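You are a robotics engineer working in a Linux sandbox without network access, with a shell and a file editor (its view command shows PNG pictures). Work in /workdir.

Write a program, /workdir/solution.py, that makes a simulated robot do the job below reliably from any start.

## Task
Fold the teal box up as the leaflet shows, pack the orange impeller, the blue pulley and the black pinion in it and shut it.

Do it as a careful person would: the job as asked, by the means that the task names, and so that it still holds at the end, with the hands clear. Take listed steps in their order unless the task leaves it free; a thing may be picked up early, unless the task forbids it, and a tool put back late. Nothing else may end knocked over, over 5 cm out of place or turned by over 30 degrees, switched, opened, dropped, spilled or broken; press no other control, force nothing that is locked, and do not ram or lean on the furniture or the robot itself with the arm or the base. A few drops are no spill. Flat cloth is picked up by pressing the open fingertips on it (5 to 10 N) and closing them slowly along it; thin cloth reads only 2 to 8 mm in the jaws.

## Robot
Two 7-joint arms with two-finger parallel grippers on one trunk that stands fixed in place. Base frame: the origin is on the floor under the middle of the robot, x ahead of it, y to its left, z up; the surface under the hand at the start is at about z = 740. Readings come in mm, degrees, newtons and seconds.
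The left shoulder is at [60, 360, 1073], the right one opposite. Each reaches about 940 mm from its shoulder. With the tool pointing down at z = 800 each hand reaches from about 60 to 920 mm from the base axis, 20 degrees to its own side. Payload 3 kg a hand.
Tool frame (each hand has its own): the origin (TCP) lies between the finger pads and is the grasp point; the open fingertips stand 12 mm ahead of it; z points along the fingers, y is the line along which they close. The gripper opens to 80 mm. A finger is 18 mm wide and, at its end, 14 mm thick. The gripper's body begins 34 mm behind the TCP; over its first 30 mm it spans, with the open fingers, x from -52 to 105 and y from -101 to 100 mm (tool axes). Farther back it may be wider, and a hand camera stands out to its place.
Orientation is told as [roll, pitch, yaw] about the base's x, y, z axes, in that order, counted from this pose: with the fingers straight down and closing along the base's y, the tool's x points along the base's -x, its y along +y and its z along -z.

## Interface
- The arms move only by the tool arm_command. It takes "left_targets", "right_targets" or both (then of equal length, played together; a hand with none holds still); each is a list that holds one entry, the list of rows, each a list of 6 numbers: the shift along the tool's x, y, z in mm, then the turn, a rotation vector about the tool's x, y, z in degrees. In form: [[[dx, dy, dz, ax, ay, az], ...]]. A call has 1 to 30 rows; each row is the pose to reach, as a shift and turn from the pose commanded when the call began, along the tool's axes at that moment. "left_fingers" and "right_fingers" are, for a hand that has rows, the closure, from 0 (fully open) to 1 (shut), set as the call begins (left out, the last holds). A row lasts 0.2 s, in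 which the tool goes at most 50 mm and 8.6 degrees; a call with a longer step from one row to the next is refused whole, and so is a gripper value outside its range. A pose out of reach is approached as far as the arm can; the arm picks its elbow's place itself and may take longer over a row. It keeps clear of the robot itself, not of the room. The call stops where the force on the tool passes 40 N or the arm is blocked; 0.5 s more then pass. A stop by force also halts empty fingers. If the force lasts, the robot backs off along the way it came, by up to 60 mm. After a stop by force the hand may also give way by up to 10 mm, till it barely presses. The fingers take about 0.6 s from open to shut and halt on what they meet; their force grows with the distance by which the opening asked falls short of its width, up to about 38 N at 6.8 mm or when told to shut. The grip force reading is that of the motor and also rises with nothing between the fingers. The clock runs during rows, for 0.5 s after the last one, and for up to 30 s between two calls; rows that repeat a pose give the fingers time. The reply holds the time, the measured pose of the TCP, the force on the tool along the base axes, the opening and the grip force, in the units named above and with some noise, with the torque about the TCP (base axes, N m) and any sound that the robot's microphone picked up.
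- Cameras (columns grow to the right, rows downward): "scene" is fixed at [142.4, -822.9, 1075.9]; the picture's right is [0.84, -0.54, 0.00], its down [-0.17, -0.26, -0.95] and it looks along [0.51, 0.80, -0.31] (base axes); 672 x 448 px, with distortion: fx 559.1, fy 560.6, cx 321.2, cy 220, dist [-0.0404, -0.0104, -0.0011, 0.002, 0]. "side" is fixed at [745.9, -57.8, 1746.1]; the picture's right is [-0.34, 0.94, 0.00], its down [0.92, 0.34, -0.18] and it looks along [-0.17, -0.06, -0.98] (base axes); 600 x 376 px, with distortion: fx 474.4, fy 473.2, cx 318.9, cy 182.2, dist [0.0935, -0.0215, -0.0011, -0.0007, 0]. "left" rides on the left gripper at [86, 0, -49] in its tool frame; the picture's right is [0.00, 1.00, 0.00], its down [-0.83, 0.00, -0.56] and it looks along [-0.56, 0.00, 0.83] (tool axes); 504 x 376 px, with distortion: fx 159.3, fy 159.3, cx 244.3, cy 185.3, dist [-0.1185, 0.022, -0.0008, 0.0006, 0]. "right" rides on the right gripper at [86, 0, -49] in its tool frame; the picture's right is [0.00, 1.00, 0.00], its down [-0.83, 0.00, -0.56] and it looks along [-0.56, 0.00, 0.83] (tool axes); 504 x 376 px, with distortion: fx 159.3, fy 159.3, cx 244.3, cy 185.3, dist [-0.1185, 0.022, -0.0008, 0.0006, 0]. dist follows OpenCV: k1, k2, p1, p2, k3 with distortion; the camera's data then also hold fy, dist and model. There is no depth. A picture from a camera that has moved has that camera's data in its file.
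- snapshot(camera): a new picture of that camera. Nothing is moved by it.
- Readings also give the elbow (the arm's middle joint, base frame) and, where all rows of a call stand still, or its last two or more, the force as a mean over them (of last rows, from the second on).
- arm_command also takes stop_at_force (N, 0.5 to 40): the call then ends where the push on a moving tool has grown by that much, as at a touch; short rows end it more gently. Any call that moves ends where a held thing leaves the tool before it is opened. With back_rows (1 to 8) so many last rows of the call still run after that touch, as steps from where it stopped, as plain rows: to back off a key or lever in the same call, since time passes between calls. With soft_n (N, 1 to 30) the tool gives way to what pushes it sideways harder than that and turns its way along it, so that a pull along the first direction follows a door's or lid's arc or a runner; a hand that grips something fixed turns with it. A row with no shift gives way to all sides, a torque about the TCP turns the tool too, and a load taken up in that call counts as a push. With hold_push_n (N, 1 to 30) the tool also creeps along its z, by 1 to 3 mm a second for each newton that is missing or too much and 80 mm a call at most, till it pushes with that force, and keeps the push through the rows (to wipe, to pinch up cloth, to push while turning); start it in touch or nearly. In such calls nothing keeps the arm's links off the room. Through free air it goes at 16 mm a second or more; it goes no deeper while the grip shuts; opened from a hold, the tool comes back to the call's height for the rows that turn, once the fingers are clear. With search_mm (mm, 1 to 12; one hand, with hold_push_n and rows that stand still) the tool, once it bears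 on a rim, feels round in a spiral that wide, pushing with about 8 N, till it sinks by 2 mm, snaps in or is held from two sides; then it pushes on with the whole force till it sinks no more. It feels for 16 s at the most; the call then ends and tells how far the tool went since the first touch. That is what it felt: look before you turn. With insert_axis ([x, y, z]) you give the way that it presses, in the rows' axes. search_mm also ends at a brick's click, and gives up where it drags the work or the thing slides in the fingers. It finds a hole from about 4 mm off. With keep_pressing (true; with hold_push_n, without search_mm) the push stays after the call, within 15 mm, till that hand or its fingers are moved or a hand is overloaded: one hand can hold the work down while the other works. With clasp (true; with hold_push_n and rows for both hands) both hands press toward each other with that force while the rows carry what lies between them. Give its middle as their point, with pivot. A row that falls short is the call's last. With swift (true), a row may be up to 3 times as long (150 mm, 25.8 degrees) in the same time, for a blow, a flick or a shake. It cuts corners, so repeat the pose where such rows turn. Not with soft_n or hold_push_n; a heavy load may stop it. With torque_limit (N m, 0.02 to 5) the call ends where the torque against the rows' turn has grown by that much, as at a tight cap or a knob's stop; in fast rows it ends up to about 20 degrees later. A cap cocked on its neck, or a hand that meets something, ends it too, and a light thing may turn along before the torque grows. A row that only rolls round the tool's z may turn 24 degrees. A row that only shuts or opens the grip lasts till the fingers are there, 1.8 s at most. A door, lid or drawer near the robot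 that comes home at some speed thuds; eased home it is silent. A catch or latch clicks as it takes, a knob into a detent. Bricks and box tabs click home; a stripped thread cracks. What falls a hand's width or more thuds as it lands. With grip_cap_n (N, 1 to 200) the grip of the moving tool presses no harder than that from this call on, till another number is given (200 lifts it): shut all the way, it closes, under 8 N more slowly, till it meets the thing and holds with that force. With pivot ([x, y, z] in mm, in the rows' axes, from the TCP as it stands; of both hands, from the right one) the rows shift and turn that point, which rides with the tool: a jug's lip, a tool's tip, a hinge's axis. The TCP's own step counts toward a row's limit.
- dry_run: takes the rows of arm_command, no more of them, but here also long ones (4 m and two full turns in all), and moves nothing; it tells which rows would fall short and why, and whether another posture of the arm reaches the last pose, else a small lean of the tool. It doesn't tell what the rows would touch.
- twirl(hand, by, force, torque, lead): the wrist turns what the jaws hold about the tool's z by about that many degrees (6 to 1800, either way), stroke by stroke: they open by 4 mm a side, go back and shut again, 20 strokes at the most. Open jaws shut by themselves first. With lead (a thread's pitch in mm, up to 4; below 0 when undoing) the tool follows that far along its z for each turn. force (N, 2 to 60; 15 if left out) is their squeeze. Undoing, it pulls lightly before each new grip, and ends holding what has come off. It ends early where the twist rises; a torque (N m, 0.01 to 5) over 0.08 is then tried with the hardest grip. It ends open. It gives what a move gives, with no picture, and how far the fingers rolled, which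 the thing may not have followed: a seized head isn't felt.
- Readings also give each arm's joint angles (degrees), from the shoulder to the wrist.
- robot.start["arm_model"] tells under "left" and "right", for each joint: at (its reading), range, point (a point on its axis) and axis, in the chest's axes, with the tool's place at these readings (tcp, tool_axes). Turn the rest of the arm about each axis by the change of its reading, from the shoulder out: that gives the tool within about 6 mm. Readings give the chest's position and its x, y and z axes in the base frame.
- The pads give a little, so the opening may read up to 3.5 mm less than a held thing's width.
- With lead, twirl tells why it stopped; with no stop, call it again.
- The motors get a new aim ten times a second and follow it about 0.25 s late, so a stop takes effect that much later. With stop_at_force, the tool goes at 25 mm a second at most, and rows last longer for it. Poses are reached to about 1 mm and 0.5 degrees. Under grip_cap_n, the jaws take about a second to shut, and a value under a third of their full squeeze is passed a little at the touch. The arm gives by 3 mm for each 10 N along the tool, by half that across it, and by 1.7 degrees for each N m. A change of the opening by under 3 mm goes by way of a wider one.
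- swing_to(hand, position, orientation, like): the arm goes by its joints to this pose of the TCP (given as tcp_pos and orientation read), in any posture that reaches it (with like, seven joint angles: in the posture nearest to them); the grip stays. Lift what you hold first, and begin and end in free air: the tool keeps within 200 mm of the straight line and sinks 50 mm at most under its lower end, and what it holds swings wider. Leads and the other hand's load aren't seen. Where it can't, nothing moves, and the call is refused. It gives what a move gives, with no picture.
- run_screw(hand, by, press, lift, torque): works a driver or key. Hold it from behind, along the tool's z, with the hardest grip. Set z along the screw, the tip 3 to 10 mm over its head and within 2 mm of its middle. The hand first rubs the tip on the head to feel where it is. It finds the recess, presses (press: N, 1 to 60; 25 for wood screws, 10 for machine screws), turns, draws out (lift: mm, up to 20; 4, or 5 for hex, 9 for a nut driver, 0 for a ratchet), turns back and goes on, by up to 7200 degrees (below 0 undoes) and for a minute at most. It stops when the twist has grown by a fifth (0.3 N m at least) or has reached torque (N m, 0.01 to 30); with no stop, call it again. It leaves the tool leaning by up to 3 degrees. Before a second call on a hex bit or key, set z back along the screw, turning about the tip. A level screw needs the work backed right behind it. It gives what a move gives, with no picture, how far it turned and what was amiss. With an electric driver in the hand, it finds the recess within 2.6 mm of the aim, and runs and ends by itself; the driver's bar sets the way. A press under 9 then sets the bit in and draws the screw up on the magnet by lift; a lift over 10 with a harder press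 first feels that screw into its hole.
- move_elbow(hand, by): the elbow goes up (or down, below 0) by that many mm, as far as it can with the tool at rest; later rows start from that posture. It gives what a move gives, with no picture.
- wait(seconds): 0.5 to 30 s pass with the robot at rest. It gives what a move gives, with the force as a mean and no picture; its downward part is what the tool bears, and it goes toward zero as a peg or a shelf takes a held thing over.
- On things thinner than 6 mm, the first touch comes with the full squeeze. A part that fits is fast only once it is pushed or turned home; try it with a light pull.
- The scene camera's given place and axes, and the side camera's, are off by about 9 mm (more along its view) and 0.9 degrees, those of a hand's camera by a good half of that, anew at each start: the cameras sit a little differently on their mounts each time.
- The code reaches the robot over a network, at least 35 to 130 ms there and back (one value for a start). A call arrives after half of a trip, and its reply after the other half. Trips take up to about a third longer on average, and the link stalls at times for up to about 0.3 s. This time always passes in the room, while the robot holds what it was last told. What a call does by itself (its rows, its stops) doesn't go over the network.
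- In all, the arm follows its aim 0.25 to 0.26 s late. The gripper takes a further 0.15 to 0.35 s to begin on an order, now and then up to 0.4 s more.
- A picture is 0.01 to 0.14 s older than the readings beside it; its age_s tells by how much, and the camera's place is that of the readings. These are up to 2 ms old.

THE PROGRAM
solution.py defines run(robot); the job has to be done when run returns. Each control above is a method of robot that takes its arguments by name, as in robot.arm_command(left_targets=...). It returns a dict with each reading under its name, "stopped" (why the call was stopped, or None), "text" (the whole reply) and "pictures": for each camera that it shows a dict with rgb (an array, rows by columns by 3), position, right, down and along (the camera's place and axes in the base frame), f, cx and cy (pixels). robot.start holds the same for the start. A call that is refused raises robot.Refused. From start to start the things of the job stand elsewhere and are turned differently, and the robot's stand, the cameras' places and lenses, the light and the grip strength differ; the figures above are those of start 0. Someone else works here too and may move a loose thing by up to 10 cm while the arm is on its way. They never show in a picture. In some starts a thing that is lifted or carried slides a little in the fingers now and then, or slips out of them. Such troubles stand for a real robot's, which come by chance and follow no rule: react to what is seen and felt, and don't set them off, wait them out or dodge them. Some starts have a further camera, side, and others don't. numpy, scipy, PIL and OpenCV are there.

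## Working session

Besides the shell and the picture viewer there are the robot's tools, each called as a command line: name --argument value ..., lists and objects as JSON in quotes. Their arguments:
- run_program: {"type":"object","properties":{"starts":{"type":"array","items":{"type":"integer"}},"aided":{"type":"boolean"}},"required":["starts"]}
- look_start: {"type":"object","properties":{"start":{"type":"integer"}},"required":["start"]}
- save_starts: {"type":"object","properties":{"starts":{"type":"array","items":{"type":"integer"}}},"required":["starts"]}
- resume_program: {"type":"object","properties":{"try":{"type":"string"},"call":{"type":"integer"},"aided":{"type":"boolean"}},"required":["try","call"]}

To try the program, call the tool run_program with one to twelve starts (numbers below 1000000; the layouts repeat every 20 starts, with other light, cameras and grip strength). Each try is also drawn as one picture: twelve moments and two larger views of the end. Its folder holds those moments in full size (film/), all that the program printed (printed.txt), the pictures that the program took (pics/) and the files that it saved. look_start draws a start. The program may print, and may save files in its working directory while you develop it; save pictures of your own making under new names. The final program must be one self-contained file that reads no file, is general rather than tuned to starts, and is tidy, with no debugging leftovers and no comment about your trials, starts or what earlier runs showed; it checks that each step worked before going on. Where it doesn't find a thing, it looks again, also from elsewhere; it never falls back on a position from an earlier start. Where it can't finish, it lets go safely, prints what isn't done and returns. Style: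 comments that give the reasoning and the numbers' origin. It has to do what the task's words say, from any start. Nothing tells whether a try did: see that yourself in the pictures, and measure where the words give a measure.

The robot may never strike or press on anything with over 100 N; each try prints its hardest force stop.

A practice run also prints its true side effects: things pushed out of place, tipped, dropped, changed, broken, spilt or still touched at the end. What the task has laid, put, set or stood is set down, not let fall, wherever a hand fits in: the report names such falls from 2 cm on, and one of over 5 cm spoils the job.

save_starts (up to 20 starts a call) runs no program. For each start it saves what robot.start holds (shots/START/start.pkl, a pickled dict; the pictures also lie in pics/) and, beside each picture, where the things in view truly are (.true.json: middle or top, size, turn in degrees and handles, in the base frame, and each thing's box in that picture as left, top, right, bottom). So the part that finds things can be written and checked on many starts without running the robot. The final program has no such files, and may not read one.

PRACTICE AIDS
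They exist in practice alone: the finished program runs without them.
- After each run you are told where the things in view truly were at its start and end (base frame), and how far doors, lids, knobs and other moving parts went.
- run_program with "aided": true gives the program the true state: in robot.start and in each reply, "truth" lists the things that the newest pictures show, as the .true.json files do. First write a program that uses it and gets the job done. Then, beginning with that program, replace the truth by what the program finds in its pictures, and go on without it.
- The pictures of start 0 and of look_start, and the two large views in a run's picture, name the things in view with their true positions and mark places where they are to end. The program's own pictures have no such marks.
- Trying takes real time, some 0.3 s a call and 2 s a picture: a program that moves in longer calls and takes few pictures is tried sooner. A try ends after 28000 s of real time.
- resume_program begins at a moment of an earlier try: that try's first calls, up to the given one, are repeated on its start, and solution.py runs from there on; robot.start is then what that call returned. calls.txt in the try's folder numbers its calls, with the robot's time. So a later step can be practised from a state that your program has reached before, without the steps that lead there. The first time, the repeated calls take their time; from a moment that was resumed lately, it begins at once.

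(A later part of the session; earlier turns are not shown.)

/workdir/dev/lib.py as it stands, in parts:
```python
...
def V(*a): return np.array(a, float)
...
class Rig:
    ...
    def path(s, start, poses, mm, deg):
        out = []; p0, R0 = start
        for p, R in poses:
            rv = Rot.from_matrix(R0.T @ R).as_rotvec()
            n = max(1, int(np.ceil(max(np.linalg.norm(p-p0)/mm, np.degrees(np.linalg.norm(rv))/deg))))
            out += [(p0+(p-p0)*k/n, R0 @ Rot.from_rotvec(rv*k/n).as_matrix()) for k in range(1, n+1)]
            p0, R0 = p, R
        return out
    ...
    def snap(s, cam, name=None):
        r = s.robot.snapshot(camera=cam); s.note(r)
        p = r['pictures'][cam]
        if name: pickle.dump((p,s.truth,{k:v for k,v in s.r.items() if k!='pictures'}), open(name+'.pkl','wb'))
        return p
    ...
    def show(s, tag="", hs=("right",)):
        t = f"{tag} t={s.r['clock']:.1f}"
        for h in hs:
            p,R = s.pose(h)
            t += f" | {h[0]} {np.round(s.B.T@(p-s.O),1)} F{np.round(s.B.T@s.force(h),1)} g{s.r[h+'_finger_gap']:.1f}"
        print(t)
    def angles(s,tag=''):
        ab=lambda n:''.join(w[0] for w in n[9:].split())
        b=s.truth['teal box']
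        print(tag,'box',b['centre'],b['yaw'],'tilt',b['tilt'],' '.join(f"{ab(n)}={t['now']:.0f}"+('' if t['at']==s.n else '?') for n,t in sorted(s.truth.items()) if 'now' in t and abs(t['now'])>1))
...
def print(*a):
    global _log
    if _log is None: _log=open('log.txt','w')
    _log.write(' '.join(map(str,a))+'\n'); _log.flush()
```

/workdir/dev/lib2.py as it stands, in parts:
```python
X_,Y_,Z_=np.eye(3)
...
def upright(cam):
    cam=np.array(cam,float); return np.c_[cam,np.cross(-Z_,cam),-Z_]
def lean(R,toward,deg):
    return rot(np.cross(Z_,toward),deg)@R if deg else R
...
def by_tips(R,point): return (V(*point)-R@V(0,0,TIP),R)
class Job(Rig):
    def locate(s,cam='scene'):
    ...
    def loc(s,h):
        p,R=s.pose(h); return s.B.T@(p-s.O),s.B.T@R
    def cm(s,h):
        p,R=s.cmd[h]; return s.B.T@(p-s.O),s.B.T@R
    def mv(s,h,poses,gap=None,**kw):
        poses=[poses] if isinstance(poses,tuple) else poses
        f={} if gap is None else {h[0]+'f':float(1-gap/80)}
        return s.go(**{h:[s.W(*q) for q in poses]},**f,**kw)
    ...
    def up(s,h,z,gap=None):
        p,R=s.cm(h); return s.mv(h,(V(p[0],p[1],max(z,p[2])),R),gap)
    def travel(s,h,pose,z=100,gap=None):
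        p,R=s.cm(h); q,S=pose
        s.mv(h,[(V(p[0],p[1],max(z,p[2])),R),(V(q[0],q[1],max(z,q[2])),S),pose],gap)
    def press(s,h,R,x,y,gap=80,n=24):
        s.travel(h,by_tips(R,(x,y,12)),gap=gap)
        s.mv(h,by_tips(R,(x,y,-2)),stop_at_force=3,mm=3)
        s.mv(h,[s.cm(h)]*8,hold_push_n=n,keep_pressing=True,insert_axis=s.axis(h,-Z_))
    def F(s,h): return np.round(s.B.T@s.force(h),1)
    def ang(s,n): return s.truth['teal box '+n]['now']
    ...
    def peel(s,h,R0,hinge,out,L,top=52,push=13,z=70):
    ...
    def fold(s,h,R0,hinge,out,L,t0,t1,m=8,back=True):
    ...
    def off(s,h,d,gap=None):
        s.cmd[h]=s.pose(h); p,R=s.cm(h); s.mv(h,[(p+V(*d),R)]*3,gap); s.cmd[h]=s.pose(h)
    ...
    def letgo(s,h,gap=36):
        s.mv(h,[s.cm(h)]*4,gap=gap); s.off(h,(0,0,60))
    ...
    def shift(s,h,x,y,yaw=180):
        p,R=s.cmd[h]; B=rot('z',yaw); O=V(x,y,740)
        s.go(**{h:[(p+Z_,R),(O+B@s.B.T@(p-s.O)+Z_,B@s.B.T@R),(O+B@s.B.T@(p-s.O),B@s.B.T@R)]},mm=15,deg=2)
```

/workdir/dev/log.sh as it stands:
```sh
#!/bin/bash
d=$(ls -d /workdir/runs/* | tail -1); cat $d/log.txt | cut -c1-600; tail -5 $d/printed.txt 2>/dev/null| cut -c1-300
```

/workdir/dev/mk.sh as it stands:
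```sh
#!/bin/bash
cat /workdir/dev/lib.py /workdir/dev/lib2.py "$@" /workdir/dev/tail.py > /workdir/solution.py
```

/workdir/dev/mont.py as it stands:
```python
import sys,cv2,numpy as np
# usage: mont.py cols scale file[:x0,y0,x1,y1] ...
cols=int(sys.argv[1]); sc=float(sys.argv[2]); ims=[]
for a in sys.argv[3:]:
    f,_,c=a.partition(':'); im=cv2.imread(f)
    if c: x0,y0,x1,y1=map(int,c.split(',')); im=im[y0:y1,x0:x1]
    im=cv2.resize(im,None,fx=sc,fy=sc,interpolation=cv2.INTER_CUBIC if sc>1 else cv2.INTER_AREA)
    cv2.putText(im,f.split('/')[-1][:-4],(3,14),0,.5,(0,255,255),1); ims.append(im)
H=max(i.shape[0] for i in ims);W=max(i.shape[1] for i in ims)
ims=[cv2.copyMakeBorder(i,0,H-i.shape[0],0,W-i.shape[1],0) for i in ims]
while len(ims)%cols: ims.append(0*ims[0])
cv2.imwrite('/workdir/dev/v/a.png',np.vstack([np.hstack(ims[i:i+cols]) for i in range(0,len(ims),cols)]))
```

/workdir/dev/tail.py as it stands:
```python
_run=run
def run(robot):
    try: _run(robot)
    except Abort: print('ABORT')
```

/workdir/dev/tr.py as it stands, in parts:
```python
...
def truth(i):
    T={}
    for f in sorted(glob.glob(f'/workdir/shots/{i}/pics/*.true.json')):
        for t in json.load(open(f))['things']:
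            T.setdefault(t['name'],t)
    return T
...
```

resume_program --try "runs/035_start2" --call 88 --aided true

```text
start 2: the program ran to its end; ended at 190 s after 21 calls; force stops 0; side effects: none; picture: runs/036_start2/film.png
truly, at the start (base frame, mm): teal box middle [580.0, -120.0, 742.0], turned 170.0 degrees; orange impeller middle [476.0, 163.0, 752.0], turned 87.0 degrees; teal box inside top [580.0, -122.0, 743.0], turned 170.0 degrees; blue pulley middle [633.0, 243.0, 753.0], turned -96.0 degrees; black pinion middle [599.0, 138.0, 753.0], turned -170.0 degrees; teal box back wall middle [561.0, -231.0, 742.0], turned to -0.1 degrees (shut 90.0, open 0.0); teal box left back ear middle [667.0, -249.0, 742.0], turned to -0.0 degrees (shut 90.0, open 0.0); teal box left side middle [686.0, -138.0, 742.0], turned to -0.0 degrees (shut 90.0, open 0.0); box leaflet middle [835.0, -209.0, 873.0], turned -92.0 degrees; teal box right back ear middle [456.0, -212.0, 742.0], turned to -0.0 degrees (shut 90.0, open 0.0); teal box lid middle [543.0, -336.0, 741.0], turned to 0.1 degrees (shut 90.0, open 0.0); teal box left lid wing middle [638.0, -356.0, 741.0], turned to 0.0 degrees (shut 90.0, open 0.0); teal box right side middle [474.0, -102.0, 742.0], turned to -0.0 degrees (shut 90.0, open 0.0); teal box right lid wing middle [447.0, -323.0, 741.0], turned to 0.0 degrees (shut 90.0, open 0.0); teal box front wall middle [599.0, -10.0, 742.0], turned to 0.0 degrees (shut 90.0, open 0.0); teal box left front ear middle [705.0, -28.0, 742.0], turned to 0.0 degrees (shut 90.0, open 0.0)
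truly, at the end (base frame, mm): teal box middle [491.0, -172.0, 741.0], turned 180.0 degrees; orange impeller middle [476.0, 163.0, 752.0], turned 87.0 degrees; teal box inside top [491.0, -174.0, 743.0], turned 180.0 degrees; blue pulley middle [633.0, 243.0, 753.0], turned -96.0 degrees; black pinion middle [599.0, 138.0, 753.0], turned -170.0 degrees; teal box wall top middle [491.0, -89.0, 794.0], turned to 69.7 degrees (shut 90.0, open 0.0); teal box inner wall middle [491.0, -93.0, 770.0], turned to 108.6 degrees (shut 90.0, open 0.0); teal box front wall middle [491.0, -86.0, 767.0], turned to 89.8 degrees (shut 90.0, open 0.0); teal box right back ear middle [436.0, -254.0, 768.0], turned to 92.8 degrees (shut 90.0, open 0.0); teal box right front ear middle [438.0, -88.0, 768.0], turned to 89.6 degrees (shut 90.0, open 0.0); teal box left front ear middle [544.0, -89.0, 768.0], turned to 89.6 degrees (shut 90.0, open 0.0); teal box right side middle [408.0, -171.0, 767.0], turned to 88.3 degrees (shut 90.0, open 0.0); teal box back wall middle [490.0, -284.0, 742.0], turned to 0.1 degrees (shut 90.0, open 0.0); teal box left side middle [573.0, -173.0, 767.0], turned to 88.3 degrees (shut 90.0, open 0.0); teal box left back ear middle [544.0, -254.0, 768.0], turned to 93.7 degrees (shut 90.0, open 0.0); teal box right lid wing middle [392.0, -394.0, 742.0], turned to 0.4 degrees (shut 90.0, open 0.0)
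truly, parts that move: teal box back wall turns from 90 (shut) to 0 (open) degrees: -0.1 at the start, -0.1 to 0.5 on the way, 0.1 at the end; teal box left back ear turns from 90 (shut) to 0 (open) degrees: -0 at the start, -0 to 93.9 on the way, 93.7 at the end; teal box left side turns from 90 (shut) to 0 (open) degrees: -0 at the start, -0 to 89.7 on the way, 88.3 at the end; teal box right back ear turns from 90 (shut) to 0 (open) degrees: -0 at the start, -0 to 94.4 on the way, 92.8 at the end; teal box lid turns from 90 (shut) to 0 (open) degrees: 0.1 at the start, -0.1 to 0.1 on the way, -0.1 at the end; teal box left lid wing turns from 90 (shut) to 0 (open) degrees: 0 at the start, 0 to 0 on the way, 0 at the end; teal box right side turns from 90 (shut) to 0 (open) degrees: -0 at the start, -0 to 89.6 on the way, 88.3 at the end; teal box right lid wing turns from 90 (shut) to 0 (open) degrees: 0 at the start, 0 to 0.4 on the way, 0.4 at the end
```

```bash
cd /workdir; dev/log.sh
```

```text
[2 yaw 179.3] box [490.0, -173.0, 741.0] 179.0 tilt 0 fw=91 iw=16 lbe=94 lfe=118 ls=84 rbe=93 rfe=90 rs=88 wt=70
[ 0.60752523 -1.99960779  2.3       ]
dn [ 0.4 -3.3  6.4]
 box [490.0, -173.0, 741.0] 179.0 tilt 0 fw=91 iw=14 lbe=94 lfe=113 ls=89 rbe=93 rfe=90 rs=89 wt=80
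 box [490.0, -173.0, 741.0] 179.0 tilt 0 fw=90 iw=9 lbe=94 lfe=99 ls=85 rbe=93 rfe=90 rs=88 wt=69
dn [-1.3 -0.9  4.1]
 box [490.0, -173.0, 741.0] 179.0 tilt 0 fw=90 iw=14 lbe=94 lfe=98 ls=88 rbe=93 rfe=90 rs=89 wt=79
 box [490.0, -173.0, 741.0] 179.0 tilt 0 fw=90 iw=9 lbe=94 lfe=96 ls=86 rbe=93 rfe=90 rs=88 wt=69
dn [1.4 0.8 4.1]
 box [490.0, -173.0, 741.0] 179.0 tilt 0 fw=90 iw=14 lbe=94 lfe=96 ls=88 rbe=93 rfe=90 rs=89 wt=82
 box [491.0, -173.0, 741.0] 179.0 tilt 0 fw=90 iw=8 lbe=94 lfe=94 ls=87 rbe=93 rfe=90 rs=88 wt=69
dn [ 0.3 -0.6  3.2]
 box [491.0, -173.0, 741.0] 179.0 tilt 0 fw=90 iw=12 lbe=94 lfe=95 ls=88 rbe=93 rfe=91 rs=89 wt=82
 box [491.0, -173.0, 741.0] 179.0 tilt 0 fw=90 iw=8 lbe=94 lfe=94 ls=87 rbe=93 rfe=91 rs=88 wt=70
dn [0.4 0.5 3.5]
 box [491.0, -172.0, 741.0] 179.0 tilt 0 fw=89 iw=12 lbe=94 lfe=93 ls=88 rbe=93 rfe=90 rs=89 wt=83
 box [491.0, -172.0, 741.0] 179.0 tilt 0 fw=90 iw=8 lbe=94 lfe=92 ls=87 rbe=93 rfe=90 rs=88 wt=72
dn [1.2 0.5 2.9]
 box [491.0, -172.0, 741.0] 179.0 tilt 0 fw=90 iw=12 lbe=94 lfe=93 ls=88 rbe=93 rfe=90 rs=89 wt=83
 box [491.0, -172.0, 741.0] 179.0 tilt 0 fw=89 iw=8 lbe=94 lfe=91 ls=88 rbe=93 rfe=90 rs=88 wt=72
 dn [1.2 2.9 2.8] [ 0.05776313  2.19416874 -1.5       ]
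 box [490.0, -172.0, 743.0] 180.0 tilt 1 fw=89 iw=50 lbe=94 lfe=90 ls=90 rbe=93 rfe=90 rs=90 wt=94
 sq [-1.9 -2.4  0.6] 25.0 ght_grasp_force: 32.8
right_joint angles: [15.2, 15.6, 8.7, 153.1, 83.1, 14.1, -148.3]
right_elbow: [216.9, -301.5, 1353.1]
left joints allow a turn about the tool's z of: [290.0, -60.0]
chest position: [-0.3, 0.4, 1073.2]
chest axes: [[1.0, 0.0, 0.0003], [0.0, 1.0, -0.0002], [-0.0003, 0.0002, 1.0]]
 box [490.0, -172.0, 743.0] 180.0 tilt 1 fw=89 iw=63 lbe=94 lfe=90 ls=90 rbe=93 rfe=90 rs=90 wt=94
 sq [ 0.9 -7.2  4.7] 9.2 ght_grasp_force: 32.9
right_joint angles: [15.1, 15.6, 8.7, 153.1, 83.2, 14.1, -148.3]
right_elbow: [216.9, -301.5, 1353.1]
left joints allow a turn about the tool's z of: [290.0, -80.0]
chest position: [-0.4, 0.4, 1073.2]
chest axes: [[1.0, 0.0, 0.0003], [0.0, 1.0, -0.0002], [-0.0003, 0.0002, 1.0]]
 box [490.0, -172.0, 741.0] 179.0 tilt 0 fw=90 iw=110 lbe=94 lfe=90 ls=88 rbe=93 rfe=90 rs=88 wt=70
[22 yaw 179.5] box [491.0, -172.0, 741.0] 180.0 tilt 0 fw=90 iw=109 lbe=94 lfe=90 ls=88 rbe=93 rfe=90 rs=88 wt=70
```

```bash
cd /workdir
tail -2 runs/036_start2/calls.txt
cat > dev/e5.py <<E
def run(robot):
    g=Job(robot); g.locate()
    g.mv('right',(V(0,220,150),upright(Y_)))
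    R=upright(X_)
    g.travel('left',by_tips(R,(0,-83,62)),gap=0); g.mv('left',by_tips(R,(0,-83,45)),stop_at_force=15,mm=3); g.show('top',['left']); g.angles(); print(g.r.keys(), g.r['text'][:300])
    g.up('left',90); g.angles()
    g.travel('left',(V(0,-83.2,36),R),gap=40); g.mv('left',[g.cm('left')]*6,gap=0); g.shift('left',455,-40); g.letgo('left'); g.locate()
    print('WINGS',g.n-1)
    RL=upright(-Y_); RR=upright(Y_)
    g.press('left',lean(RL,-Y_,8),0,185); g.locate()
    g.peel('right',RR,V(77.1,266,1.5),X_,44); g.locate()
    g.peel('right',RR,V(-77.1,266,1.5),-X_,44); g.locate()
    g.peel('right',upright(X_),V(0,300.5,1.5),Y_,42); g.locate()
    g.up('right',100); g.mv('right',(V(0,380,120),RR)); g.off('left',(0,0,30))
    print('FOLD',g.n-1)
    g.press('left',lean(RL,-Y_,12),0,165,gap=20,n=18); g.locate()
    for sx,n in ((1,'right lid wing'),(-1,'left lid wing')):
        g.travel('right',(V(sx*160,262,30),RR),z=75)
        g.fold('right',lean(RR,Y_,12),V(sx*77.1,262,1.5),sx*X_,44,g.ang(n),178,m=9); g.locate()
    g.travel('right',(V(0,385,30),RR),z=75)
E
dev/mk.sh dev/e5.py
```

```text
108 189.4 s arm_command
109 189.5 s snapshot
```

resume_program --try "runs/036_start2" --call 109 --aided true

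```text
start 2: the program ran to its end; ended at 218 s after 17 calls; force stops 0; side effects: flat box lid is still touched; picture: runs/037_start2/film.png
truly, at the start (base frame, mm): teal box middle [580.0, -120.0, 742.0], turned 170.0 degrees; orange impeller middle [476.0, 163.0, 752.0], turned 87.0 degrees; teal box inside top [580.0, -122.0, 743.0], turned 170.0 degrees; blue pulley middle [633.0, 243.0, 753.0], turned -96.0 degrees; black pinion middle [599.0, 138.0, 753.0], turned -170.0 degrees; teal box back wall middle [561.0, -231.0, 742.0], turned to -0.1 degrees (shut 90.0, open 0.0); teal box left back ear middle [667.0, -249.0, 742.0], turned to -0.0 degrees (shut 90.0, open 0.0); teal box left side middle [686.0, -138.0, 742.0], turned to -0.0 degrees (shut 90.0, open 0.0); box leaflet middle [835.0, -209.0, 873.0], turned -92.0 degrees; teal box right back ear middle [456.0, -212.0, 742.0], turned to -0.0 degrees (shut 90.0, open 0.0); teal box lid middle [543.0, -336.0, 741.0], turned to 0.1 degrees (shut 90.0, open 0.0); teal box left lid wing middle [638.0, -356.0, 741.0], turned to 0.0 degrees (shut 90.0, open 0.0); teal box right side middle [474.0, -102.0, 742.0], turned to -0.0 degrees (shut 90.0, open 0.0); teal box right lid wing middle [447.0, -323.0, 741.0], turned to 0.0 degrees (shut 90.0, open 0.0); teal box front wall middle [599.0, -10.0, 742.0], turned to 0.0 degrees (shut 90.0, open 0.0); teal box left front ear middle [705.0, -28.0, 742.0], turned to 0.0 degrees (shut 90.0, open 0.0)
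truly, at the end (base frame, mm): teal box middle [455.0, -37.0, 742.0], turned -180.0 degrees; orange impeller middle [476.0, 163.0, 752.0], turned 87.0 degrees; teal box inside top [455.0, -39.0, 743.0], turned -180.0 degrees; blue pulley middle [633.0, 243.0, 753.0], turned -96.0 degrees; black pinion middle [599.0, 138.0, 753.0], turned -170.0 degrees; teal box lid middle [456.0, -256.0, 741.0], turned to 0.0 degrees (shut 90.0, open 0.0); teal box back wall middle [456.0, -149.0, 741.0], turned to -0.0 degrees (shut 90.0, open 0.0); teal box right lid wing middle [359.0, -260.0, 742.0], turned to 0.5 degrees (shut 90.0, open 0.0); teal box left lid wing middle [553.0, -260.0, 742.0], turned to 0.2 degrees (shut 90.0, open 0.0); teal box left back ear middle [512.0, -119.0, 771.0], turned to 93.3 degrees (shut 90.0, open 0.0); teal box right back ear middle [399.0, -119.0, 771.0], turned to 92.7 degrees (shut 90.0, open 0.0); teal box lid flap middle [456.0, -359.0, 742.0], turned to 0.0 degrees (shut 90.0, open 0.0); teal box left side middle [540.0, -37.0, 767.0], turned to 82.3 degrees (shut 90.0, open 0.0); teal box right side middle [370.0, -37.0, 767.0], turned to 82.3 degrees (shut 90.0, open 0.0); teal box right front ear middle [399.0, 50.0, 771.0], turned to 81.4 degrees (shut 90.0, open 0.0); teal box inner wall middle [455.0, 56.0, 796.0], turned to 60.9 degrees (shut 90.0, open 0.0)
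truly, parts that move: teal box back wall turns from 90 (shut) to 0 (open) degrees: -0.1 at the start, -0.2 to 0.5 on the way, -0 at the end; teal box left back ear turns from 90 (shut) to 0 (open) degrees: -0 at the start, -0 to 93.8 on the way, 93.3 at the end; teal box left side turns from 90 (shut) to 0 (open) degrees: -0 at the start, -0 to 89.7 on the way, 82.3 at the end; teal box right back ear turns from 90 (shut) to 0 (open) degrees: -0 at the start, -0 to 92.8 on the way, 92.7 at the end; teal box lid turns from 90 (shut) to 0 (open) degrees: 0.1 at the start, -0.1 to 0.1 on the way, 0 at the end; teal box left lid wing turns from 90 (shut) to 0 (open) degrees: 0 at the start, 0 to 0.2 on the way, 0.2 at the end; teal box right side turns from 90 (shut) to 0 (open) degrees: -0 at the start, -0 to 89.6 on the way, 82.3 at the end; teal box right lid wing turns from 90 (shut) to 0 (open) degrees: 0 at the start, 0 to 0.5 on the way, 0.5 at the end
```

```bash
cd /workdir; dev/log.sh
```

```text
[2 yaw 179.5] box [491.0, -172.0, 741.0] 180.0 tilt 0 fw=90 iw=109 lbe=94 lfe=90 ls=88 rbe=93 rfe=90 rs=88 wt=70
top t=195.1 | l [ -1.1 -82.4  68.7] F[0.7 0.5 1. ] g0.0
 box [491.0, -172.0, 742.0] 179.0 tilt 0 fw=90 iw=108 lbe=94 lfe=90 ls=88 rbe=93? rfe=90 rs=88 wt=70
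dict_keys(['stopped', 'text', 'clock', 'left_tcp_pos', 'left_orientation', 'left_wrist_force', 'left_ft_torque', 'left_finger_gap', 'left_grasp_force', 'left_joint angles', 'left_elbow', 'right_tcp_pos', 'right_orientation', 'right_wrist_force', 'right_ft_torque', 'right_finger_gap', 'right_grasp_force', 'right_joint angles', 'right_elbow', "left joints allow a turn about the tool's z of", 'chest position', 'chest axes', 'stopped in row 6 (left hand)', 'truth', 'pictures']) clock: 195.1
left_tcp_pos: [492.4, -89.8, 808.7]
left_orientation: [-0.2, 0.0, -0.5]
left_wrist_force: [-0.7, -0.5, 1.0]
left_ft_torque: [0.02, 0.03, -0.01]
left_finger_gap: 0.0
left_grasp_force: 25.6
left_joint angles: [42.8, 35.2, 3.3, 110.2, -3.1, 34.6, 47.6]
left_elbow: [240.1, 186.5, 1286.3]
ri
 box [491.0, -172.0, 742.0] 179.0 tilt 0 fw=90 iw=108 lbe=94? lfe=90 ls=88 rbe=93? rfe=90 rs=88 wt=70
[12 yaw 179.9] box [455.0, -37.0, 741.0] -180.0 tilt 0 fw=52 iw=61 lbe=93 lfe=82 ls=82 rbe=93 rfe=82 rs=82 wt=49
WINGS 11
[16 yaw -179.7] box [455.0, -38.0, 742.0] -180.0 tilt 0 fw=52? iw=61? lbe=93 lfe=82 ls=82 rbe=93 rfe=82 rs=82 wt=49?
   !! right hand out of reach, approached as far as the arm can: row 8 (row 8: the arm would meet the other arm; short by 15.0 mm and 0.0 degrees) call 16
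ABORT
```

```bash
cd /workdir; python3 - <<E
s=open('dev/lib.py').read()
s=s.replace("        s.n+=1\n","""        s.n+=1
        for l in r.get('text','').split('\\\\n'):
            if l and not l.startswith(('left_','right_','clock','chest','left joints','right joints','stopped in','scene','side','picture')): print('   ::',s.n-1,l[:140])
""")
open('dev/lib.py','w').write(s)
E
grep -n "" runs/036_start2/calls.txt | sed -n 100,109p | cut -d: -f2
cat > dev/e5.py <<E
def run(robot):
    g=Job(robot); g.locate(); h='left'; g.strict=False
    R=upright(X_); x=10
    def st(t):
        print(t,np.round(g.loc(h)[0],1),g.F(h),g.r[h+'_finger_gap'],[g.ang(n) for n in ('front wall','wall top','inner wall','left side','left front ear')],g.truth['teal box']['centre'])
    st('0')
    for gap in (30,24,20,17,14,11,8,0):
        r=g.mv(h,[by_tips(R,(x,-88.5+max(gap,9.5)/2,14))]*5,gap=gap); st(gap)
    g.snap('right'); g.snap('left')
    for z in (13,12,11):
        r=g.mv(h,[by_tips(R,(x,-83.5,z))]*3); st(z)
    g.mv(h,[g.cm(h)]*5,gap=30); st('open'); g.snap('right')
    g.letgo(h,30); g.letgo('right'); g.locate(); st('end')
    g.mv('left',(V(0,-250,150),R)); g.mv('right',[(V(20,0,120),upright(Y_)),by_tips(lean(upright(Y_),Y_,5),(0,-35,25))]); g.snap('right')
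E
dev/mk.sh dev/e5.py
```

```text
100 174.6 s arm_command
101 175.8 s arm_command
102 178.8 s arm_command
103 180.6 s arm_command
104 182.9 s arm_command
105 184.8 s arm_command
106 186.2 s arm_command
107 188.0 s arm_command
108 189.4 s arm_command
109 189.5 s snapshot
```

resume_program --try "runs/036_start2" --call 102 --aided true

```text
start 2: the program ran to its end; ended at 209 s after 24 calls; force stops 0; side effects: none; picture: runs/038_start2/film.png
truly, at the start (base frame, mm): teal box middle [580.0, -120.0, 742.0], turned 170.0 degrees; orange impeller middle [476.0, 163.0, 752.0], turned 87.0 degrees; teal box inside top [580.0, -122.0, 743.0], turned 170.0 degrees; blue pulley middle [633.0, 243.0, 753.0], turned -96.0 degrees; black pinion middle [599.0, 138.0, 753.0], turned -170.0 degrees; teal box back wall middle [561.0, -231.0, 742.0], turned to -0.1 degrees (shut 90.0, open 0.0); teal box left back ear middle [667.0, -249.0, 742.0], turned to -0.0 degrees (shut 90.0, open 0.0); teal box left side middle [686.0, -138.0, 742.0], turned to -0.0 degrees (shut 90.0, open 0.0); box leaflet middle [835.0, -209.0, 873.0], turned -92.0 degrees; teal box right back ear middle [456.0, -212.0, 742.0], turned to -0.0 degrees (shut 90.0, open 0.0); teal box lid middle [543.0, -336.0, 741.0], turned to 0.1 degrees (shut 90.0, open 0.0); teal box left lid wing middle [638.0, -356.0, 741.0], turned to 0.0 degrees (shut 90.0, open 0.0); teal box right side middle [474.0, -102.0, 742.0], turned to -0.0 degrees (shut 90.0, open 0.0); teal box right lid wing middle [447.0, -323.0, 741.0], turned to 0.0 degrees (shut 90.0, open 0.0); teal box front wall middle [599.0, -10.0, 742.0], turned to 0.0 degrees (shut 90.0, open 0.0); teal box left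 front ear middle [705.0, -28.0, 742.0], turned to 0.0 degrees (shut 90.0, open 0.0)
truly, at the end (base frame, mm): teal box middle [490.0, -171.0, 741.0], turned 180.0 degrees; orange impeller middle [476.0, 163.0, 752.0], turned 87.0 degrees; teal box inside top [490.0, -173.0, 743.0], turned 180.0 degrees; blue pulley middle [633.0, 243.0, 753.0], turned -96.0 degrees; black pinion middle [599.0, 138.0, 753.0], turned -170.0 degrees; teal box inner wall middle [491.0, -91.0, 769.0], turned to 104.0 degrees (shut 90.0, open 0.0); teal box wall top middle [491.0, -87.0, 793.0], turned to 74.9 degrees (shut 90.0, open 0.0); teal box front wall middle [491.0, -84.0, 767.0], turned to 89.7 degrees (shut 90.0, open 0.0); teal box right front ear middle [438.0, -87.0, 768.0], turned to 89.7 degrees (shut 90.0, open 0.0); teal box left front ear middle [544.0, -88.0, 768.0], turned to 89.6 degrees (shut 90.0, open 0.0); teal box right side middle [408.0, -170.0, 767.0], turned to 88.4 degrees (shut 90.0, open 0.0); teal box left side middle [572.0, -171.0, 767.0], turned to 88.5 degrees (shut 90.0, open 0.0); teal box right back ear middle [436.0, -252.0, 768.0], turned to 92.8 degrees (shut 90.0, open 0.0); teal box left back ear middle [544.0, -253.0, 768.0], turned to 93.7 degrees (shut 90.0, open 0.0); teal box back wall middle [490.0, -283.0, 742.0], turned to 0.1 degrees (shut 90.0, open 0.0); teal box lid middle [489.0, -390.0, 742.0], turned to -0.1 degrees (shut 90.0, open 0.0)
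truly, parts that move: teal box back wall turns from 90 (shut) to 0 (open) degrees: -0.1 at the start, -0.1 to 0.3 on the way, 0.1 at the end; teal box left back ear turns from 90 (shut) to 0 (open) degrees: -0 at the start, -0 to 93.8 on the way, 93.7 at the end; teal box left side turns from 90 (shut) to 0 (open) degrees: -0 at the start, -0 to 89.7 on the way, 88.5 at the end; teal box right back ear turns from 90 (shut) to 0 (open) degrees: -0 at the start, -0 to 92.8 on the way, 92.8 at the end; teal box lid turns from 90 (shut) to 0 (open) degrees: 0.1 at the start, -0.2 to 0.1 on the way, -0.1 at the end; teal box left lid wing turns from 90 (shut) to 0 (open) degrees: 0 at the start, 0 to 0 on the way, 0 at the end; teal box right side turns from 90 (shut) to 0 (open) degrees: -0 at the start, -0 to 89.5 on the way, 88.4 at the end; teal box right lid wing turns from 90 (shut) to 0 (open) degrees: 0 at the start, 0 to 0.4 on the way, 0.4 at the end
```

```bash
cd /workdir; dev/log.sh
```

```text
   :: 1 taken
[2 yaw 179.5] box [490.0, -172.0, 743.0] 180.0 tilt 1 fw=89 iw=50 lbe=94 lfe=90 ls=90 rbe=93 rfe=90 rs=90 wt=94
0 [  9.9 -71.4  31. ] [1.  2.3 1.3] 37.0 [88.7, 94.2, 49.6, 89.7, 90.4] [490.0, -172.0, 743.0]
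30 [  9.2 -73.9  27.7] [ 0.1 -0.1  3.8] 30.4 [88.6, 94.5, 57.4, 89.7, 89.7] [490.0, -172.0, 742.0]
24 [  9.8 -76.9  26.5] [-1.4  0.2  2.2] 24.4 [88.5, 85.1, 75.2, 88.7, 89.5] [490.0, -172.0, 742.0]
20 [ 10.4 -78.5  26. ] [2.6 0.3 2. ] 21.1 [88.7, 85.9, 78.4, 88.9, 89.6] [490.0, -172.0, 741.0]
17 [ 10.  -79.5  26.6] [1.  2.4 1. ] 19.1 [88.8, 82.4, 83.7, 88.7, 89.5] [490.0, -172.0, 742.0]
14 [ 10.2 -81.2  27. ] [1.2 1.9 1.7] 16.5 [89.0, 76.2, 93.4, 88.3, 89.6] [490.0, -171.0, 741.0]
11 [  9.7 -82.1  27.5] [1.2 2.3 2.8] 14.2 [89.2, 72.9, 99.3, 88.2, 89.7] [490.0, -171.0, 741.0]
8 [  9.2 -84.7  27.2] [ 0.4 -1.1  3. ] 9.3 [89.8, 73.9, 106.3, 88.5, 89.6] [490.0, -171.0, 741.0]
0 [  9.2 -84.6  27.2] [ 0.9 -0.6  3.1] 8.8 [89.8, 74.0, 106.3, 88.5, 89.6] [490.0, -171.0, 741.0]
   :: 10 taken
   :: 11 taken
13 [  9.2 -84.6  27.2] [ 1.2 -1.9  5.1] 8.9 [89.8, 73.9, 106.3, 88.5, 89.6] [490.0, -171.0, 741.0]
12 [  9.2 -84.6  27.2] [ 2.  -2.6  6.7] 8.9 [89.9, 73.9, 106.3, 88.5, 89.6] [490.0, -171.0, 741.0]
11 [  9.1 -84.5  27.1] [ 2.  -2.8  9.2] 8.9 [89.9, 73.9, 106.3, 88.5, 89.6] [490.0, -171.0, 741.0]
open [  9.5 -84.7  27.3] [0.5 0.1 0.8] 30.0 [89.7, 74.3, 104.6, 88.5, 89.6] [490.0, -171.0, 742.0]
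   :: 16 taken
   :: 21 taken
[22 yaw 179.7] box [490.0, -171.0, 741.0] 180.0 tilt 0 fw=90 iw=104 lbe=94 lfe=90 ls=88 rbe=93 rfe=90 rs=88 wt=75
end [  9.7 -82.2  83.5] [1.  0.5 0.4] 30.0 [89.7, 74.9, 104.0, 88.5, 89.6] [490.0, -171.0, 741.0]
   :: 24 taken
```

```bash
cd /workdir; ls runs/038_start2/pics/*.png | tail -6; f=$(ls runs/038_start2/pics/*right.png | tail -1); python3 dev/mont.py 1 2.4 $f
```

```text
runs/038_start2/pics/134_scene.png
runs/038_start2/pics/144_right.png
runs/038_start2/pics/145_left.png
runs/038_start2/pics/151_right.png
runs/038_start2/pics/156_scene.png
runs/038_start2/pics/159_right.png
```

View /workdir/dev/v/a.png

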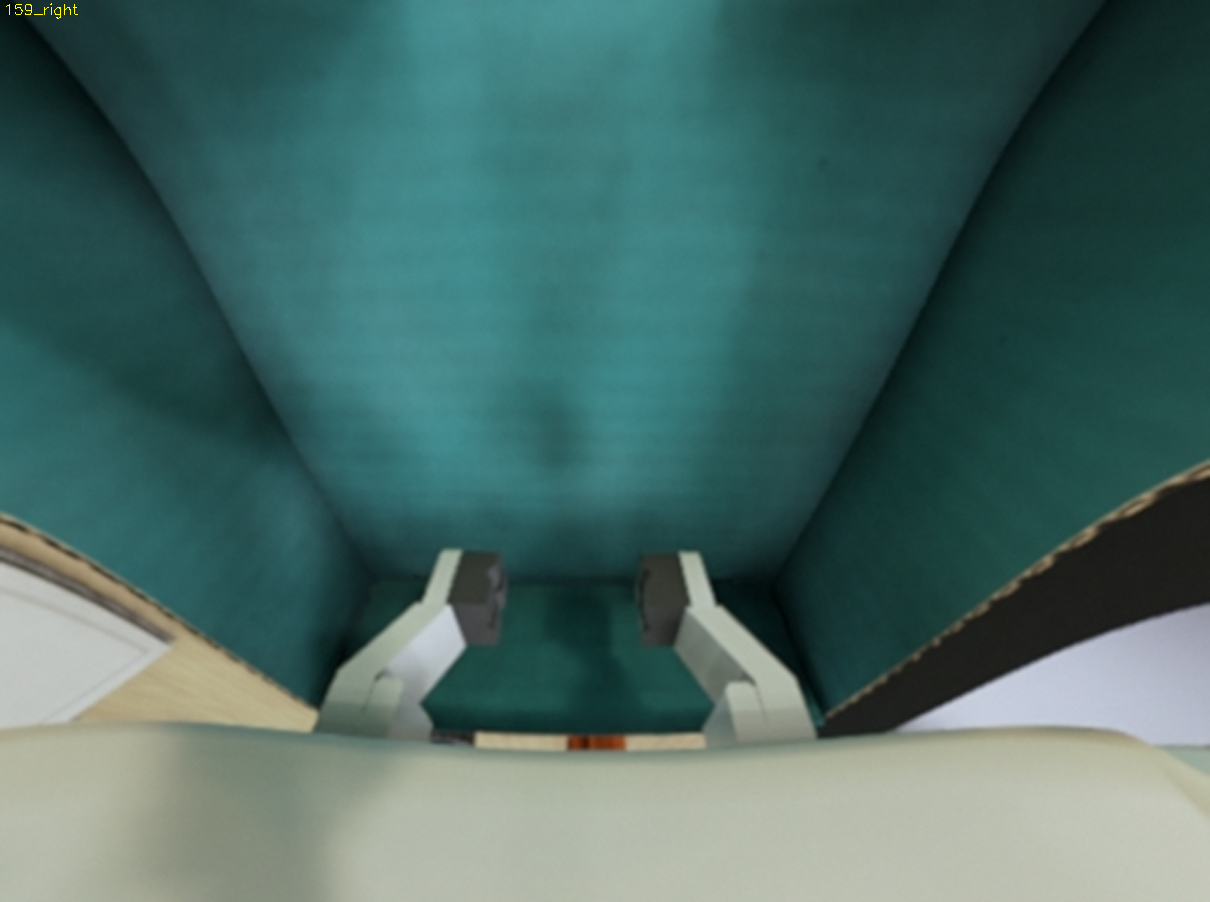

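```bash
cd /workdir; python3 - <<E
import sys; sys.path.insert(0,'dev')
from tr import *
T=truth(3)
for n,t in T.items():
    if any(k in n for k in ('inner','wall top','front wall','inside')) or n=='teal box': print({k:v for k,v in t.items() if k not in('box',)})
E
tail -3 runs/038_start2/calls.txt
cat > dev/e5.py <<E
def run(robot):
    g=Job(robot); g.locate(); h='left'; g.strict=False
    R=upright(X_); x=10
    def st(t):
        print(t,np.round(g.loc(h)[0],1),g.F(h),g.r[h+'_finger_gap'],[g.ang(n) for n in ('front wall','wall top','inner wall','left side','left front ear')],g.truth['teal box']['centre'])
    g.travel('right',(V(0,220,150),upright(Y_)))
    g.travel('left',by_tips(R,(0,-79,60)),gap=0); 
    for z in range(56,44,-1):
        g.mv(h,[by_tips(R,(0,-79,z))]*3); st(z)
        if g.r['stopped']: break
    g.off(h,(0,0,30)); st('up')
    g.mv('left',(V(0,-250,150),R)); g.mv('right',[(V(0,40,120),upright(-Y_)),by_tips(lean(upright(-Y_),Y_,30),(0,30,30))]); g.snap('right')
E
dev/mk.sh dev/e5.py
```

```text
{'name': 'teal box', 'centre': [523.0, -204.0, 742.0], 'size': [163.0, 173.0, 3.0], 'yaw': -179.0, 'tilt': 0, 'foot_top_z': [740.0, 743.0]}
{'name': 'teal box inside', 'top': [523.0, -206.0, 743.0], 'size': [136.0, 136.0], 'yaw': -179.0}
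{'name': 'teal box front wall', 'centre': [521.0, -92.0, 742.0], 'moves': 'turns', 'axis': [1.0, 0.02, 0.0], 'pivot': [521.0, -117.0, 742.0], 'now': 0.0, 'shut_open': [90.0, 0.0]}
{'name': 'teal box wall top', 'centre': [520.0, -63.0, 742.0], 'moves': 'turns', 'axis': [1.0, 0.02, 0.0], 'pivot': [520.0, -66.0, 742.0], 'now': 0.0, 'shut_open': [90.0, 0.0]}
{'name': 'teal box inner wall', 'centre': [520.0, -34.0, 742.0], 'handles': [[520.0, -17.0, 741.0]], 'moves': 'turns', 'axis': [1.0, 0.02, 0.0], 'pivot': [520.0, -60.0, 742.0], 'now': 0.0, 'shut_open': [90.0, 0.0]}
124 206.8 s arm_command
125 208.8 s arm_command
126 208.9 s snapshot
```

resume_program --try "runs/038_start2" --call 123 --aided true

```text
start 2: the program ran to its end; ended at 233 s after 19 calls; force stops 0; side effects: none; picture: runs/039_start2/film.png
truly, at the start (base frame, mm): teal box middle [580.0, -120.0, 742.0], turned 170.0 degrees; orange impeller middle [476.0, 163.0, 752.0], turned 87.0 degrees; teal box inside top [580.0, -122.0, 743.0], turned 170.0 degrees; blue pulley middle [633.0, 243.0, 753.0], turned -96.0 degrees; black pinion middle [599.0, 138.0, 753.0], turned -170.0 degrees; teal box back wall middle [561.0, -231.0, 742.0], turned to -0.1 degrees (shut 90.0, open 0.0); teal box left back ear middle [667.0, -249.0, 742.0], turned to -0.0 degrees (shut 90.0, open 0.0); teal box left side middle [686.0, -138.0, 742.0], turned to -0.0 degrees (shut 90.0, open 0.0); box leaflet middle [835.0, -209.0, 873.0], turned -92.0 degrees; teal box right back ear middle [456.0, -212.0, 742.0], turned to -0.0 degrees (shut 90.0, open 0.0); teal box lid middle [543.0, -336.0, 741.0], turned to 0.1 degrees (shut 90.0, open 0.0); teal box left lid wing middle [638.0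, -356.0, 741.0], turned to 0.0 degrees (shut 90.0, open 0.0); teal box right side middle [474.0, -102.0, 742.0], turned to -0.0 degrees (shut 90.0, open 0.0); teal box right lid wing middle [447.0, -323.0, 741.0], turned to 0.0 degrees (shut 90.0, open 0.0); teal box front wall middle [599.0, -10.0, 742.0], turned to 0.0 degrees (shut 90.0, open 0.0); teal box left front ear middle [705.0, -28.0, 742.0], turned to 0.0 degrees (shut 90.0, open 0.0)
truly, at the end (base frame, mm): teal box middle [490.0, -171.0, 742.0], turned 180.0 degrees; orange impeller middle [476.0, 163.0, 752.0], turned 87.0 degrees; teal box inside top [490.0, -173.0, 743.0], turned 180.0 degrees; blue pulley middle [633.0, 243.0, 753.0], turned -96.0 degrees; black pinion middle [599.0, 138.0, 753.0], turned -170.0 degrees; teal box left back ear middle [543.0, -253.0, 768.0], turned to 93.6 degrees (shut 90.0, open 0.0); teal box right back ear middle [436.0, -252.0, 768.0], turned to 92.8 degrees (shut 90.0, open 0.0); teal box back wall middle [490.0, -283.0, 742.0], turned to -0.1 degrees (shut 90.0, open 0.0); teal box left side middle [572.0, -171.0, 767.0], turned to 89.0 degrees (shut 90.0, open 0.0); teal box right side middle [408.0, -170.0, 767.0], turned to 89.0 degrees (shut 90.0, open 0.0); teal box inner wall middle [491.0, -91.0, 768.0], turned to 94.5 degrees (shut 90.0, open 0.0); teal box wall top middle [491.0, -87.0, 793.0], turned to 84.6 degrees (shut 90.0, open 0.0); teal box front wall middle [491.0, -84.0, 767.0], turned to 89.5 degrees (shut 90.0, open 0.0); teal box right front ear middle [438.0, -87.0, 768.0], turned to 89.6 degrees (shut 90.0, open 0.0); teal box lid middle [489.0, -390.0, 741.0], turned to 0.1 degrees (shut 90.0, open 0.0); teal box left lid wing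 middle [586.0, -394.0, 742.0], turned to 0.2 degrees (shut 90.0, open 0.0)
truly, parts that move: teal box back wall turns from 90 (shut) to 0 (open) degrees: -0.1 at the start, -0.1 to 0.3 on the way, -0.1 at the end; teal box left back ear turns from 90 (shut) to 0 (open) degrees: -0 at the start, -0 to 93.7 on the way, 93.6 at the end; teal box left side turns from 90 (shut) to 0 (open) degrees: -0 at the start, -0 to 89.7 on the way, 89 at the end; teal box right back ear turns from 90 (shut) to 0 (open) degrees: -0 at the start, -0 to 92.8 on the way, 92.8 at the end; teal box lid turns from 90 (shut) to 0 (open) degrees: 0.1 at the start, -0.2 to 0.1 on the way, 0.1 at the end; teal box left lid wing turns from 90 (shut) to 0 (open) degrees: 0 at the start, 0 to 0.2 on the way, 0.2 at the end; teal box right side turns from 90 (shut) to 0 (open) degrees: -0 at the start, -0 to 89.5 on the way, 89 at the end; teal box right lid wing turns from 90 (shut) to 0 (open) degrees: 0 at the start, 0 to 0.4 on the way, 0.3 at the end
```

```bash
cd /workdir; dev/log.sh;  f=$(ls $(ls -d runs/* | tail -1)/pics/*right.png | tail -1); python3 dev/mont.py 1 2 $f
```

```text
   :: 0 taken
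   :: 1 taken
[2 yaw 179.7] box [490.0, -171.0, 741.0] 180.0 tilt 0 fw=90 iw=104 lbe=94 lfe=90 ls=88 rbe=93 rfe=90 rs=88 wt=75
56 [ -0.4 -79.1  68. ] [ 0.4 -0.4  1.5] 0.2 [89.7, 75.1, 103.9, 88.5, 89.6] [490.0, -171.0, 741.0]
55 [ -0.4 -79.1  67.6] [0.5 0.  1.6] 0.2 [89.6, 75.6, 103.4, 88.5, 89.6] [490.0, -171.0, 741.0]
54 [ -0.4 -79.1  67.5] [-0.7 -0.7  2.8] 0.2 [89.6, 76.7, 102.3, 88.6, 89.6] [490.0, -171.0, 741.0]
53 [ -0.4 -79.   67.1] [ 0.2 -0.3  3.3] 0.2 [89.5, 80.1, 99.0, 88.7, 89.6] [490.0, -171.0, 741.0]
   :: 8 heard: click, click
52 [ -0.4 -79.   66.8] [ 0.9 -1.5  6.9] 0.2 [89.6, 80.5, 98.6, 88.7, 89.7] [490.0, -171.0, 741.0]
51 [ -0.4 -78.9  66.8] [ 1.4 -1.7  6.5] 0.2 [89.6, 80.5, 98.6, 88.7, 89.7] [490.0, -171.0, 741.0]
50 [ -0.4 -78.5  66.7] [ 2.5 -1.6  9. ] 0.2 [90.1, 80.5, 98.6, 88.7, 90.3] [490.0, -171.0, 741.0]
49 [ -0.4 -78.5  66.7] [ 1.5  0.  10. ] 0.2 [90.1, 80.5, 98.5, 88.8, 90.3] [490.0, -171.0, 741.0]
48 [ -0.2 -77.9  66.7] [ 0.8  0.1 13.1] 0.2 [90.5, 80.7, 98.4, 88.8, 90.8] [490.0, -171.0, 741.0]
47 [ -0.3 -77.9  66.7] [ 2.5 -0.9 13.1] 0.2 [90.5, 80.7, 98.4, 88.8, 90.8] [490.0, -171.0, 741.0]
46 [ -0.3 -77.8  66.5] [ 2.1 -1.8 15.9] 0.2 [90.5, 82.1, 97.0, 88.8, 90.8] [490.0, -171.0, 741.0]
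45 [ -0.3 -77.7  66.4] [ 3.1 -2.5 18.2] 0.2 [90.5, 84.4, 94.8, 89.0, 90.8] [490.0, -171.0, 741.0]
up [ -0.4 -78.1  86.8] [-0.5  0.5 -0.1] 0.2 [89.5, 84.6, 94.5, 89.0, 89.6] [490.0, -171.0, 742.0]
   :: 19 taken
```

```bash
cd /workdir
sed -i "s/'scene','side','picture'/'scene','side','picture','taken'/" dev/lib.py
cat > dev/e5.py <<E
def run(robot):
    g=Job(robot); g.locate(); h='left'
    R=upright(X_); x=10
    def st(t):
        print(t,np.round(g.loc(h)[0],1),g.F(h),g.r[h+'_finger_gap'],[g.ang(n) for n in ('front wall','wall top','inner wall','left side','left front ear')],g.truth['teal box']['centre'])
    for gap in (24,0,11.5):
        r=g.mv(h,[by_tips(R,(x,-88.2+max(gap,9.8)/2,14))]*5,gap=gap); st(gap)
    g.mv(h,by_tips(R,(x,-83,-2)),stop_at_force=22,mm=2); st('press')
    g.letgo(h,30); st('open');  g.letgo('right'); g.locate(); st('end')
    g.mv('right',(V(0,220,150),upright(Y_)))
    g.travel('left',(V(0,-83.2,36),R),gap=40); g.mv('left',[g.cm('left')]*6,gap=0); g.shift('left',455,-40); g.letgo('left'); g.locate()
    print('WINGS',g.n-1)
    RL=upright(-Y_); RR=upright(Y_)
    g.press('left',lean(RL,-Y_,12),0,165); g.locate()
    g.peel('right',RR,V(77.1,266,1.5),X_,44); g.locate()
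    g.peel('right',RR,V(-77.1,266,1.5),-X_,44); g.locate()
    g.up('right',100); g.mv('right',(V(0,380,120),RR)); g.off('left',(0,0,30))
    g.press('left',lean(RL,-Y_,12),0,190); g.locate()
    g.peel('right',upright(X_),V(0,300.5,1.5),Y_,42); g.locate()
    g.up('right',100); g.mv('right',(V(0,380,120),RR)); g.off('left',(0,0,30))
    print('FOLD',g.n-1)
    g.press('left',lean(RL,-Y_,12),0,165,gap=20,n=18); g.locate()
    for sx,n in ((1,'right lid wing'),(-1,'left lid wing')):
        g.travel('right',(V(sx*160,262,30),lean(RR,Y_,15)),z=75)
        g.fold('right',lean(RR,Y_,15),V(sx*77.1,262,1.5),sx*X_,44,g.ang(n),178,m=9); g.locate()
    g.travel('right',(V(0,385,30),RR),z=75)
E
dev/mk.sh dev/e5.py
```

```text
(no output)
```

resume_program --try "runs/036_start2" --call 102 --aided true

```text
start 2: the program ran to its end; ended at 198 s after 13 calls; force stops 1, the hardest at 40 N; side effects: flat box inner is still touched; picture: runs/040_start2/film.png
truly, at the start (base frame, mm): teal box middle [580.0, -120.0, 742.0], turned 170.0 degrees; orange impeller middle [476.0, 163.0, 752.0], turned 87.0 degrees; teal box inside top [580.0, -122.0, 743.0], turned 170.0 degrees; blue pulley middle [633.0, 243.0, 753.0], turned -96.0 degrees; black pinion middle [599.0, 138.0, 753.0], turned -170.0 degrees; teal box back wall middle [561.0, -231.0, 742.0], turned to -0.1 degrees (shut 90.0, open 0.0); teal box left back ear middle [667.0, -249.0, 742.0], turned to -0.0 degrees (shut 90.0, open 0.0); teal box left side middle [686.0, -138.0, 742.0], turned to -0.0 degrees (shut 90.0, open 0.0); box leaflet middle [835.0, -209.0, 873.0], turned -92.0 degrees; teal box right back ear middle [456.0, -212.0, 742.0], turned to -0.0 degrees (shut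 90.0, open 0.0); teal box lid middle [543.0, -336.0, 741.0], turned to 0.1 degrees (shut 90.0, open 0.0); teal box left lid wing middle [638.0, -356.0, 741.0], turned to 0.0 degrees (shut 90.0, open 0.0); teal box right side middle [474.0, -102.0, 742.0], turned to -0.0 degrees (shut 90.0, open 0.0); teal box right lid wing middle [447.0, -323.0, 741.0], turned to 0.0 degrees (shut 90.0, open 0.0); teal box front wall middle [599.0, -10.0, 742.0], turned to 0.0 degrees (shut 90.0, open 0.0); teal box left front ear middle [705.0, -28.0, 742.0], turned to 0.0 degrees (shut 90.0, open 0.0)
truly, at the end (base frame, mm): teal box middle [491.0, -171.0, 742.0], turned 180.0 degrees; orange impeller middle [476.0, 163.0, 752.0], turned 87.0 degrees; teal box inside top [491.0, -173.0, 743.0], turned 180.0 degrees; blue pulley middle [633.0, 243.0, 753.0], turned -96.0 degrees; black pinion middle [599.0, 138.0, 753.0], turned -170.0 degrees; teal box inner wall middle [491.0, -74.0, 797.0], turned to 51.5 degrees (shut 90.0, open 0.0); teal box wall top middle [491.0, -51.0, 783.0], turned to 53.8 degrees (shut 90.0, open 0.0); teal box front wall middle [491.0, -67.0, 760.0], turned to 47.7 degrees (shut 90.0, open 0.0); teal box right front ear middle [432.0, -81.0, 772.0], turned to 77.2 degrees (shut 90.0, open 0.0); teal box left front ear middle [549.0, -81.0, 772.0], turned to 76.7 degrees (shut 90.0, open 0.0); teal box right side middle [404.0, -171.0, 767.0], turned to 78.6 degrees (shut 90.0, open 0.0); teal box left side middle [577.0, -171.0, 767.0], turned to 78.3 degrees (shut 90.0, open 0.0); teal box lid middle [491.0, -390.0, 741.0], turned to 0.1 degrees (shut 90.0, open 0.0); teal box left lid wing middle [587.0, -394.0, 742.0], turned to 0.2 degrees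 (shut 90.0, open 0.0); teal box right lid wing middle [394.0, -394.0, 742.0], turned to 0.4 degrees (shut 90.0, open 0.0); teal box left back ear middle [549.0, -252.0, 772.0], turned to 93.6 degrees (shut 90.0, open 0.0)
truly, parts that move: teal box back wall turns from 90 (shut) to 0 (open) degrees: -0.1 at the start, -0.1 to 0.3 on the way, 0.1 at the end; teal box left back ear turns from 90 (shut) to 0 (open) degrees: -0 at the start, -0 to 93.7 on the way, 93.6 at the end; teal box left side turns from 90 (shut) to 0 (open) degrees: -0 at the start, -0 to 89.7 on the way, 78.3 at the end; teal box right back ear turns from 90 (shut) to 0 (open) degrees: -0 at the start, -0 to 92.8 on the way, 89.7 at the end; teal box lid turns from 90 (shut) to 0 (open) degrees: 0.1 at the start, -0.2 to 0.1 on the way, 0.1 at the end; teal box left lid wing turns from 90 (shut) to 0 (open) degrees: 0 at the start, 0 to 0.2 on the way, 0.2 at the end; teal box right side turns from 90 (shut) to 0 (open) degrees: -0 at the start, -0 to 89.5 on the way, 78.6 at the end; teal box right lid wing turns from 90 (shut) to 0 (open) degrees: 0 at the start, 0 to 0.4 on the way, 0.4 at the end
```

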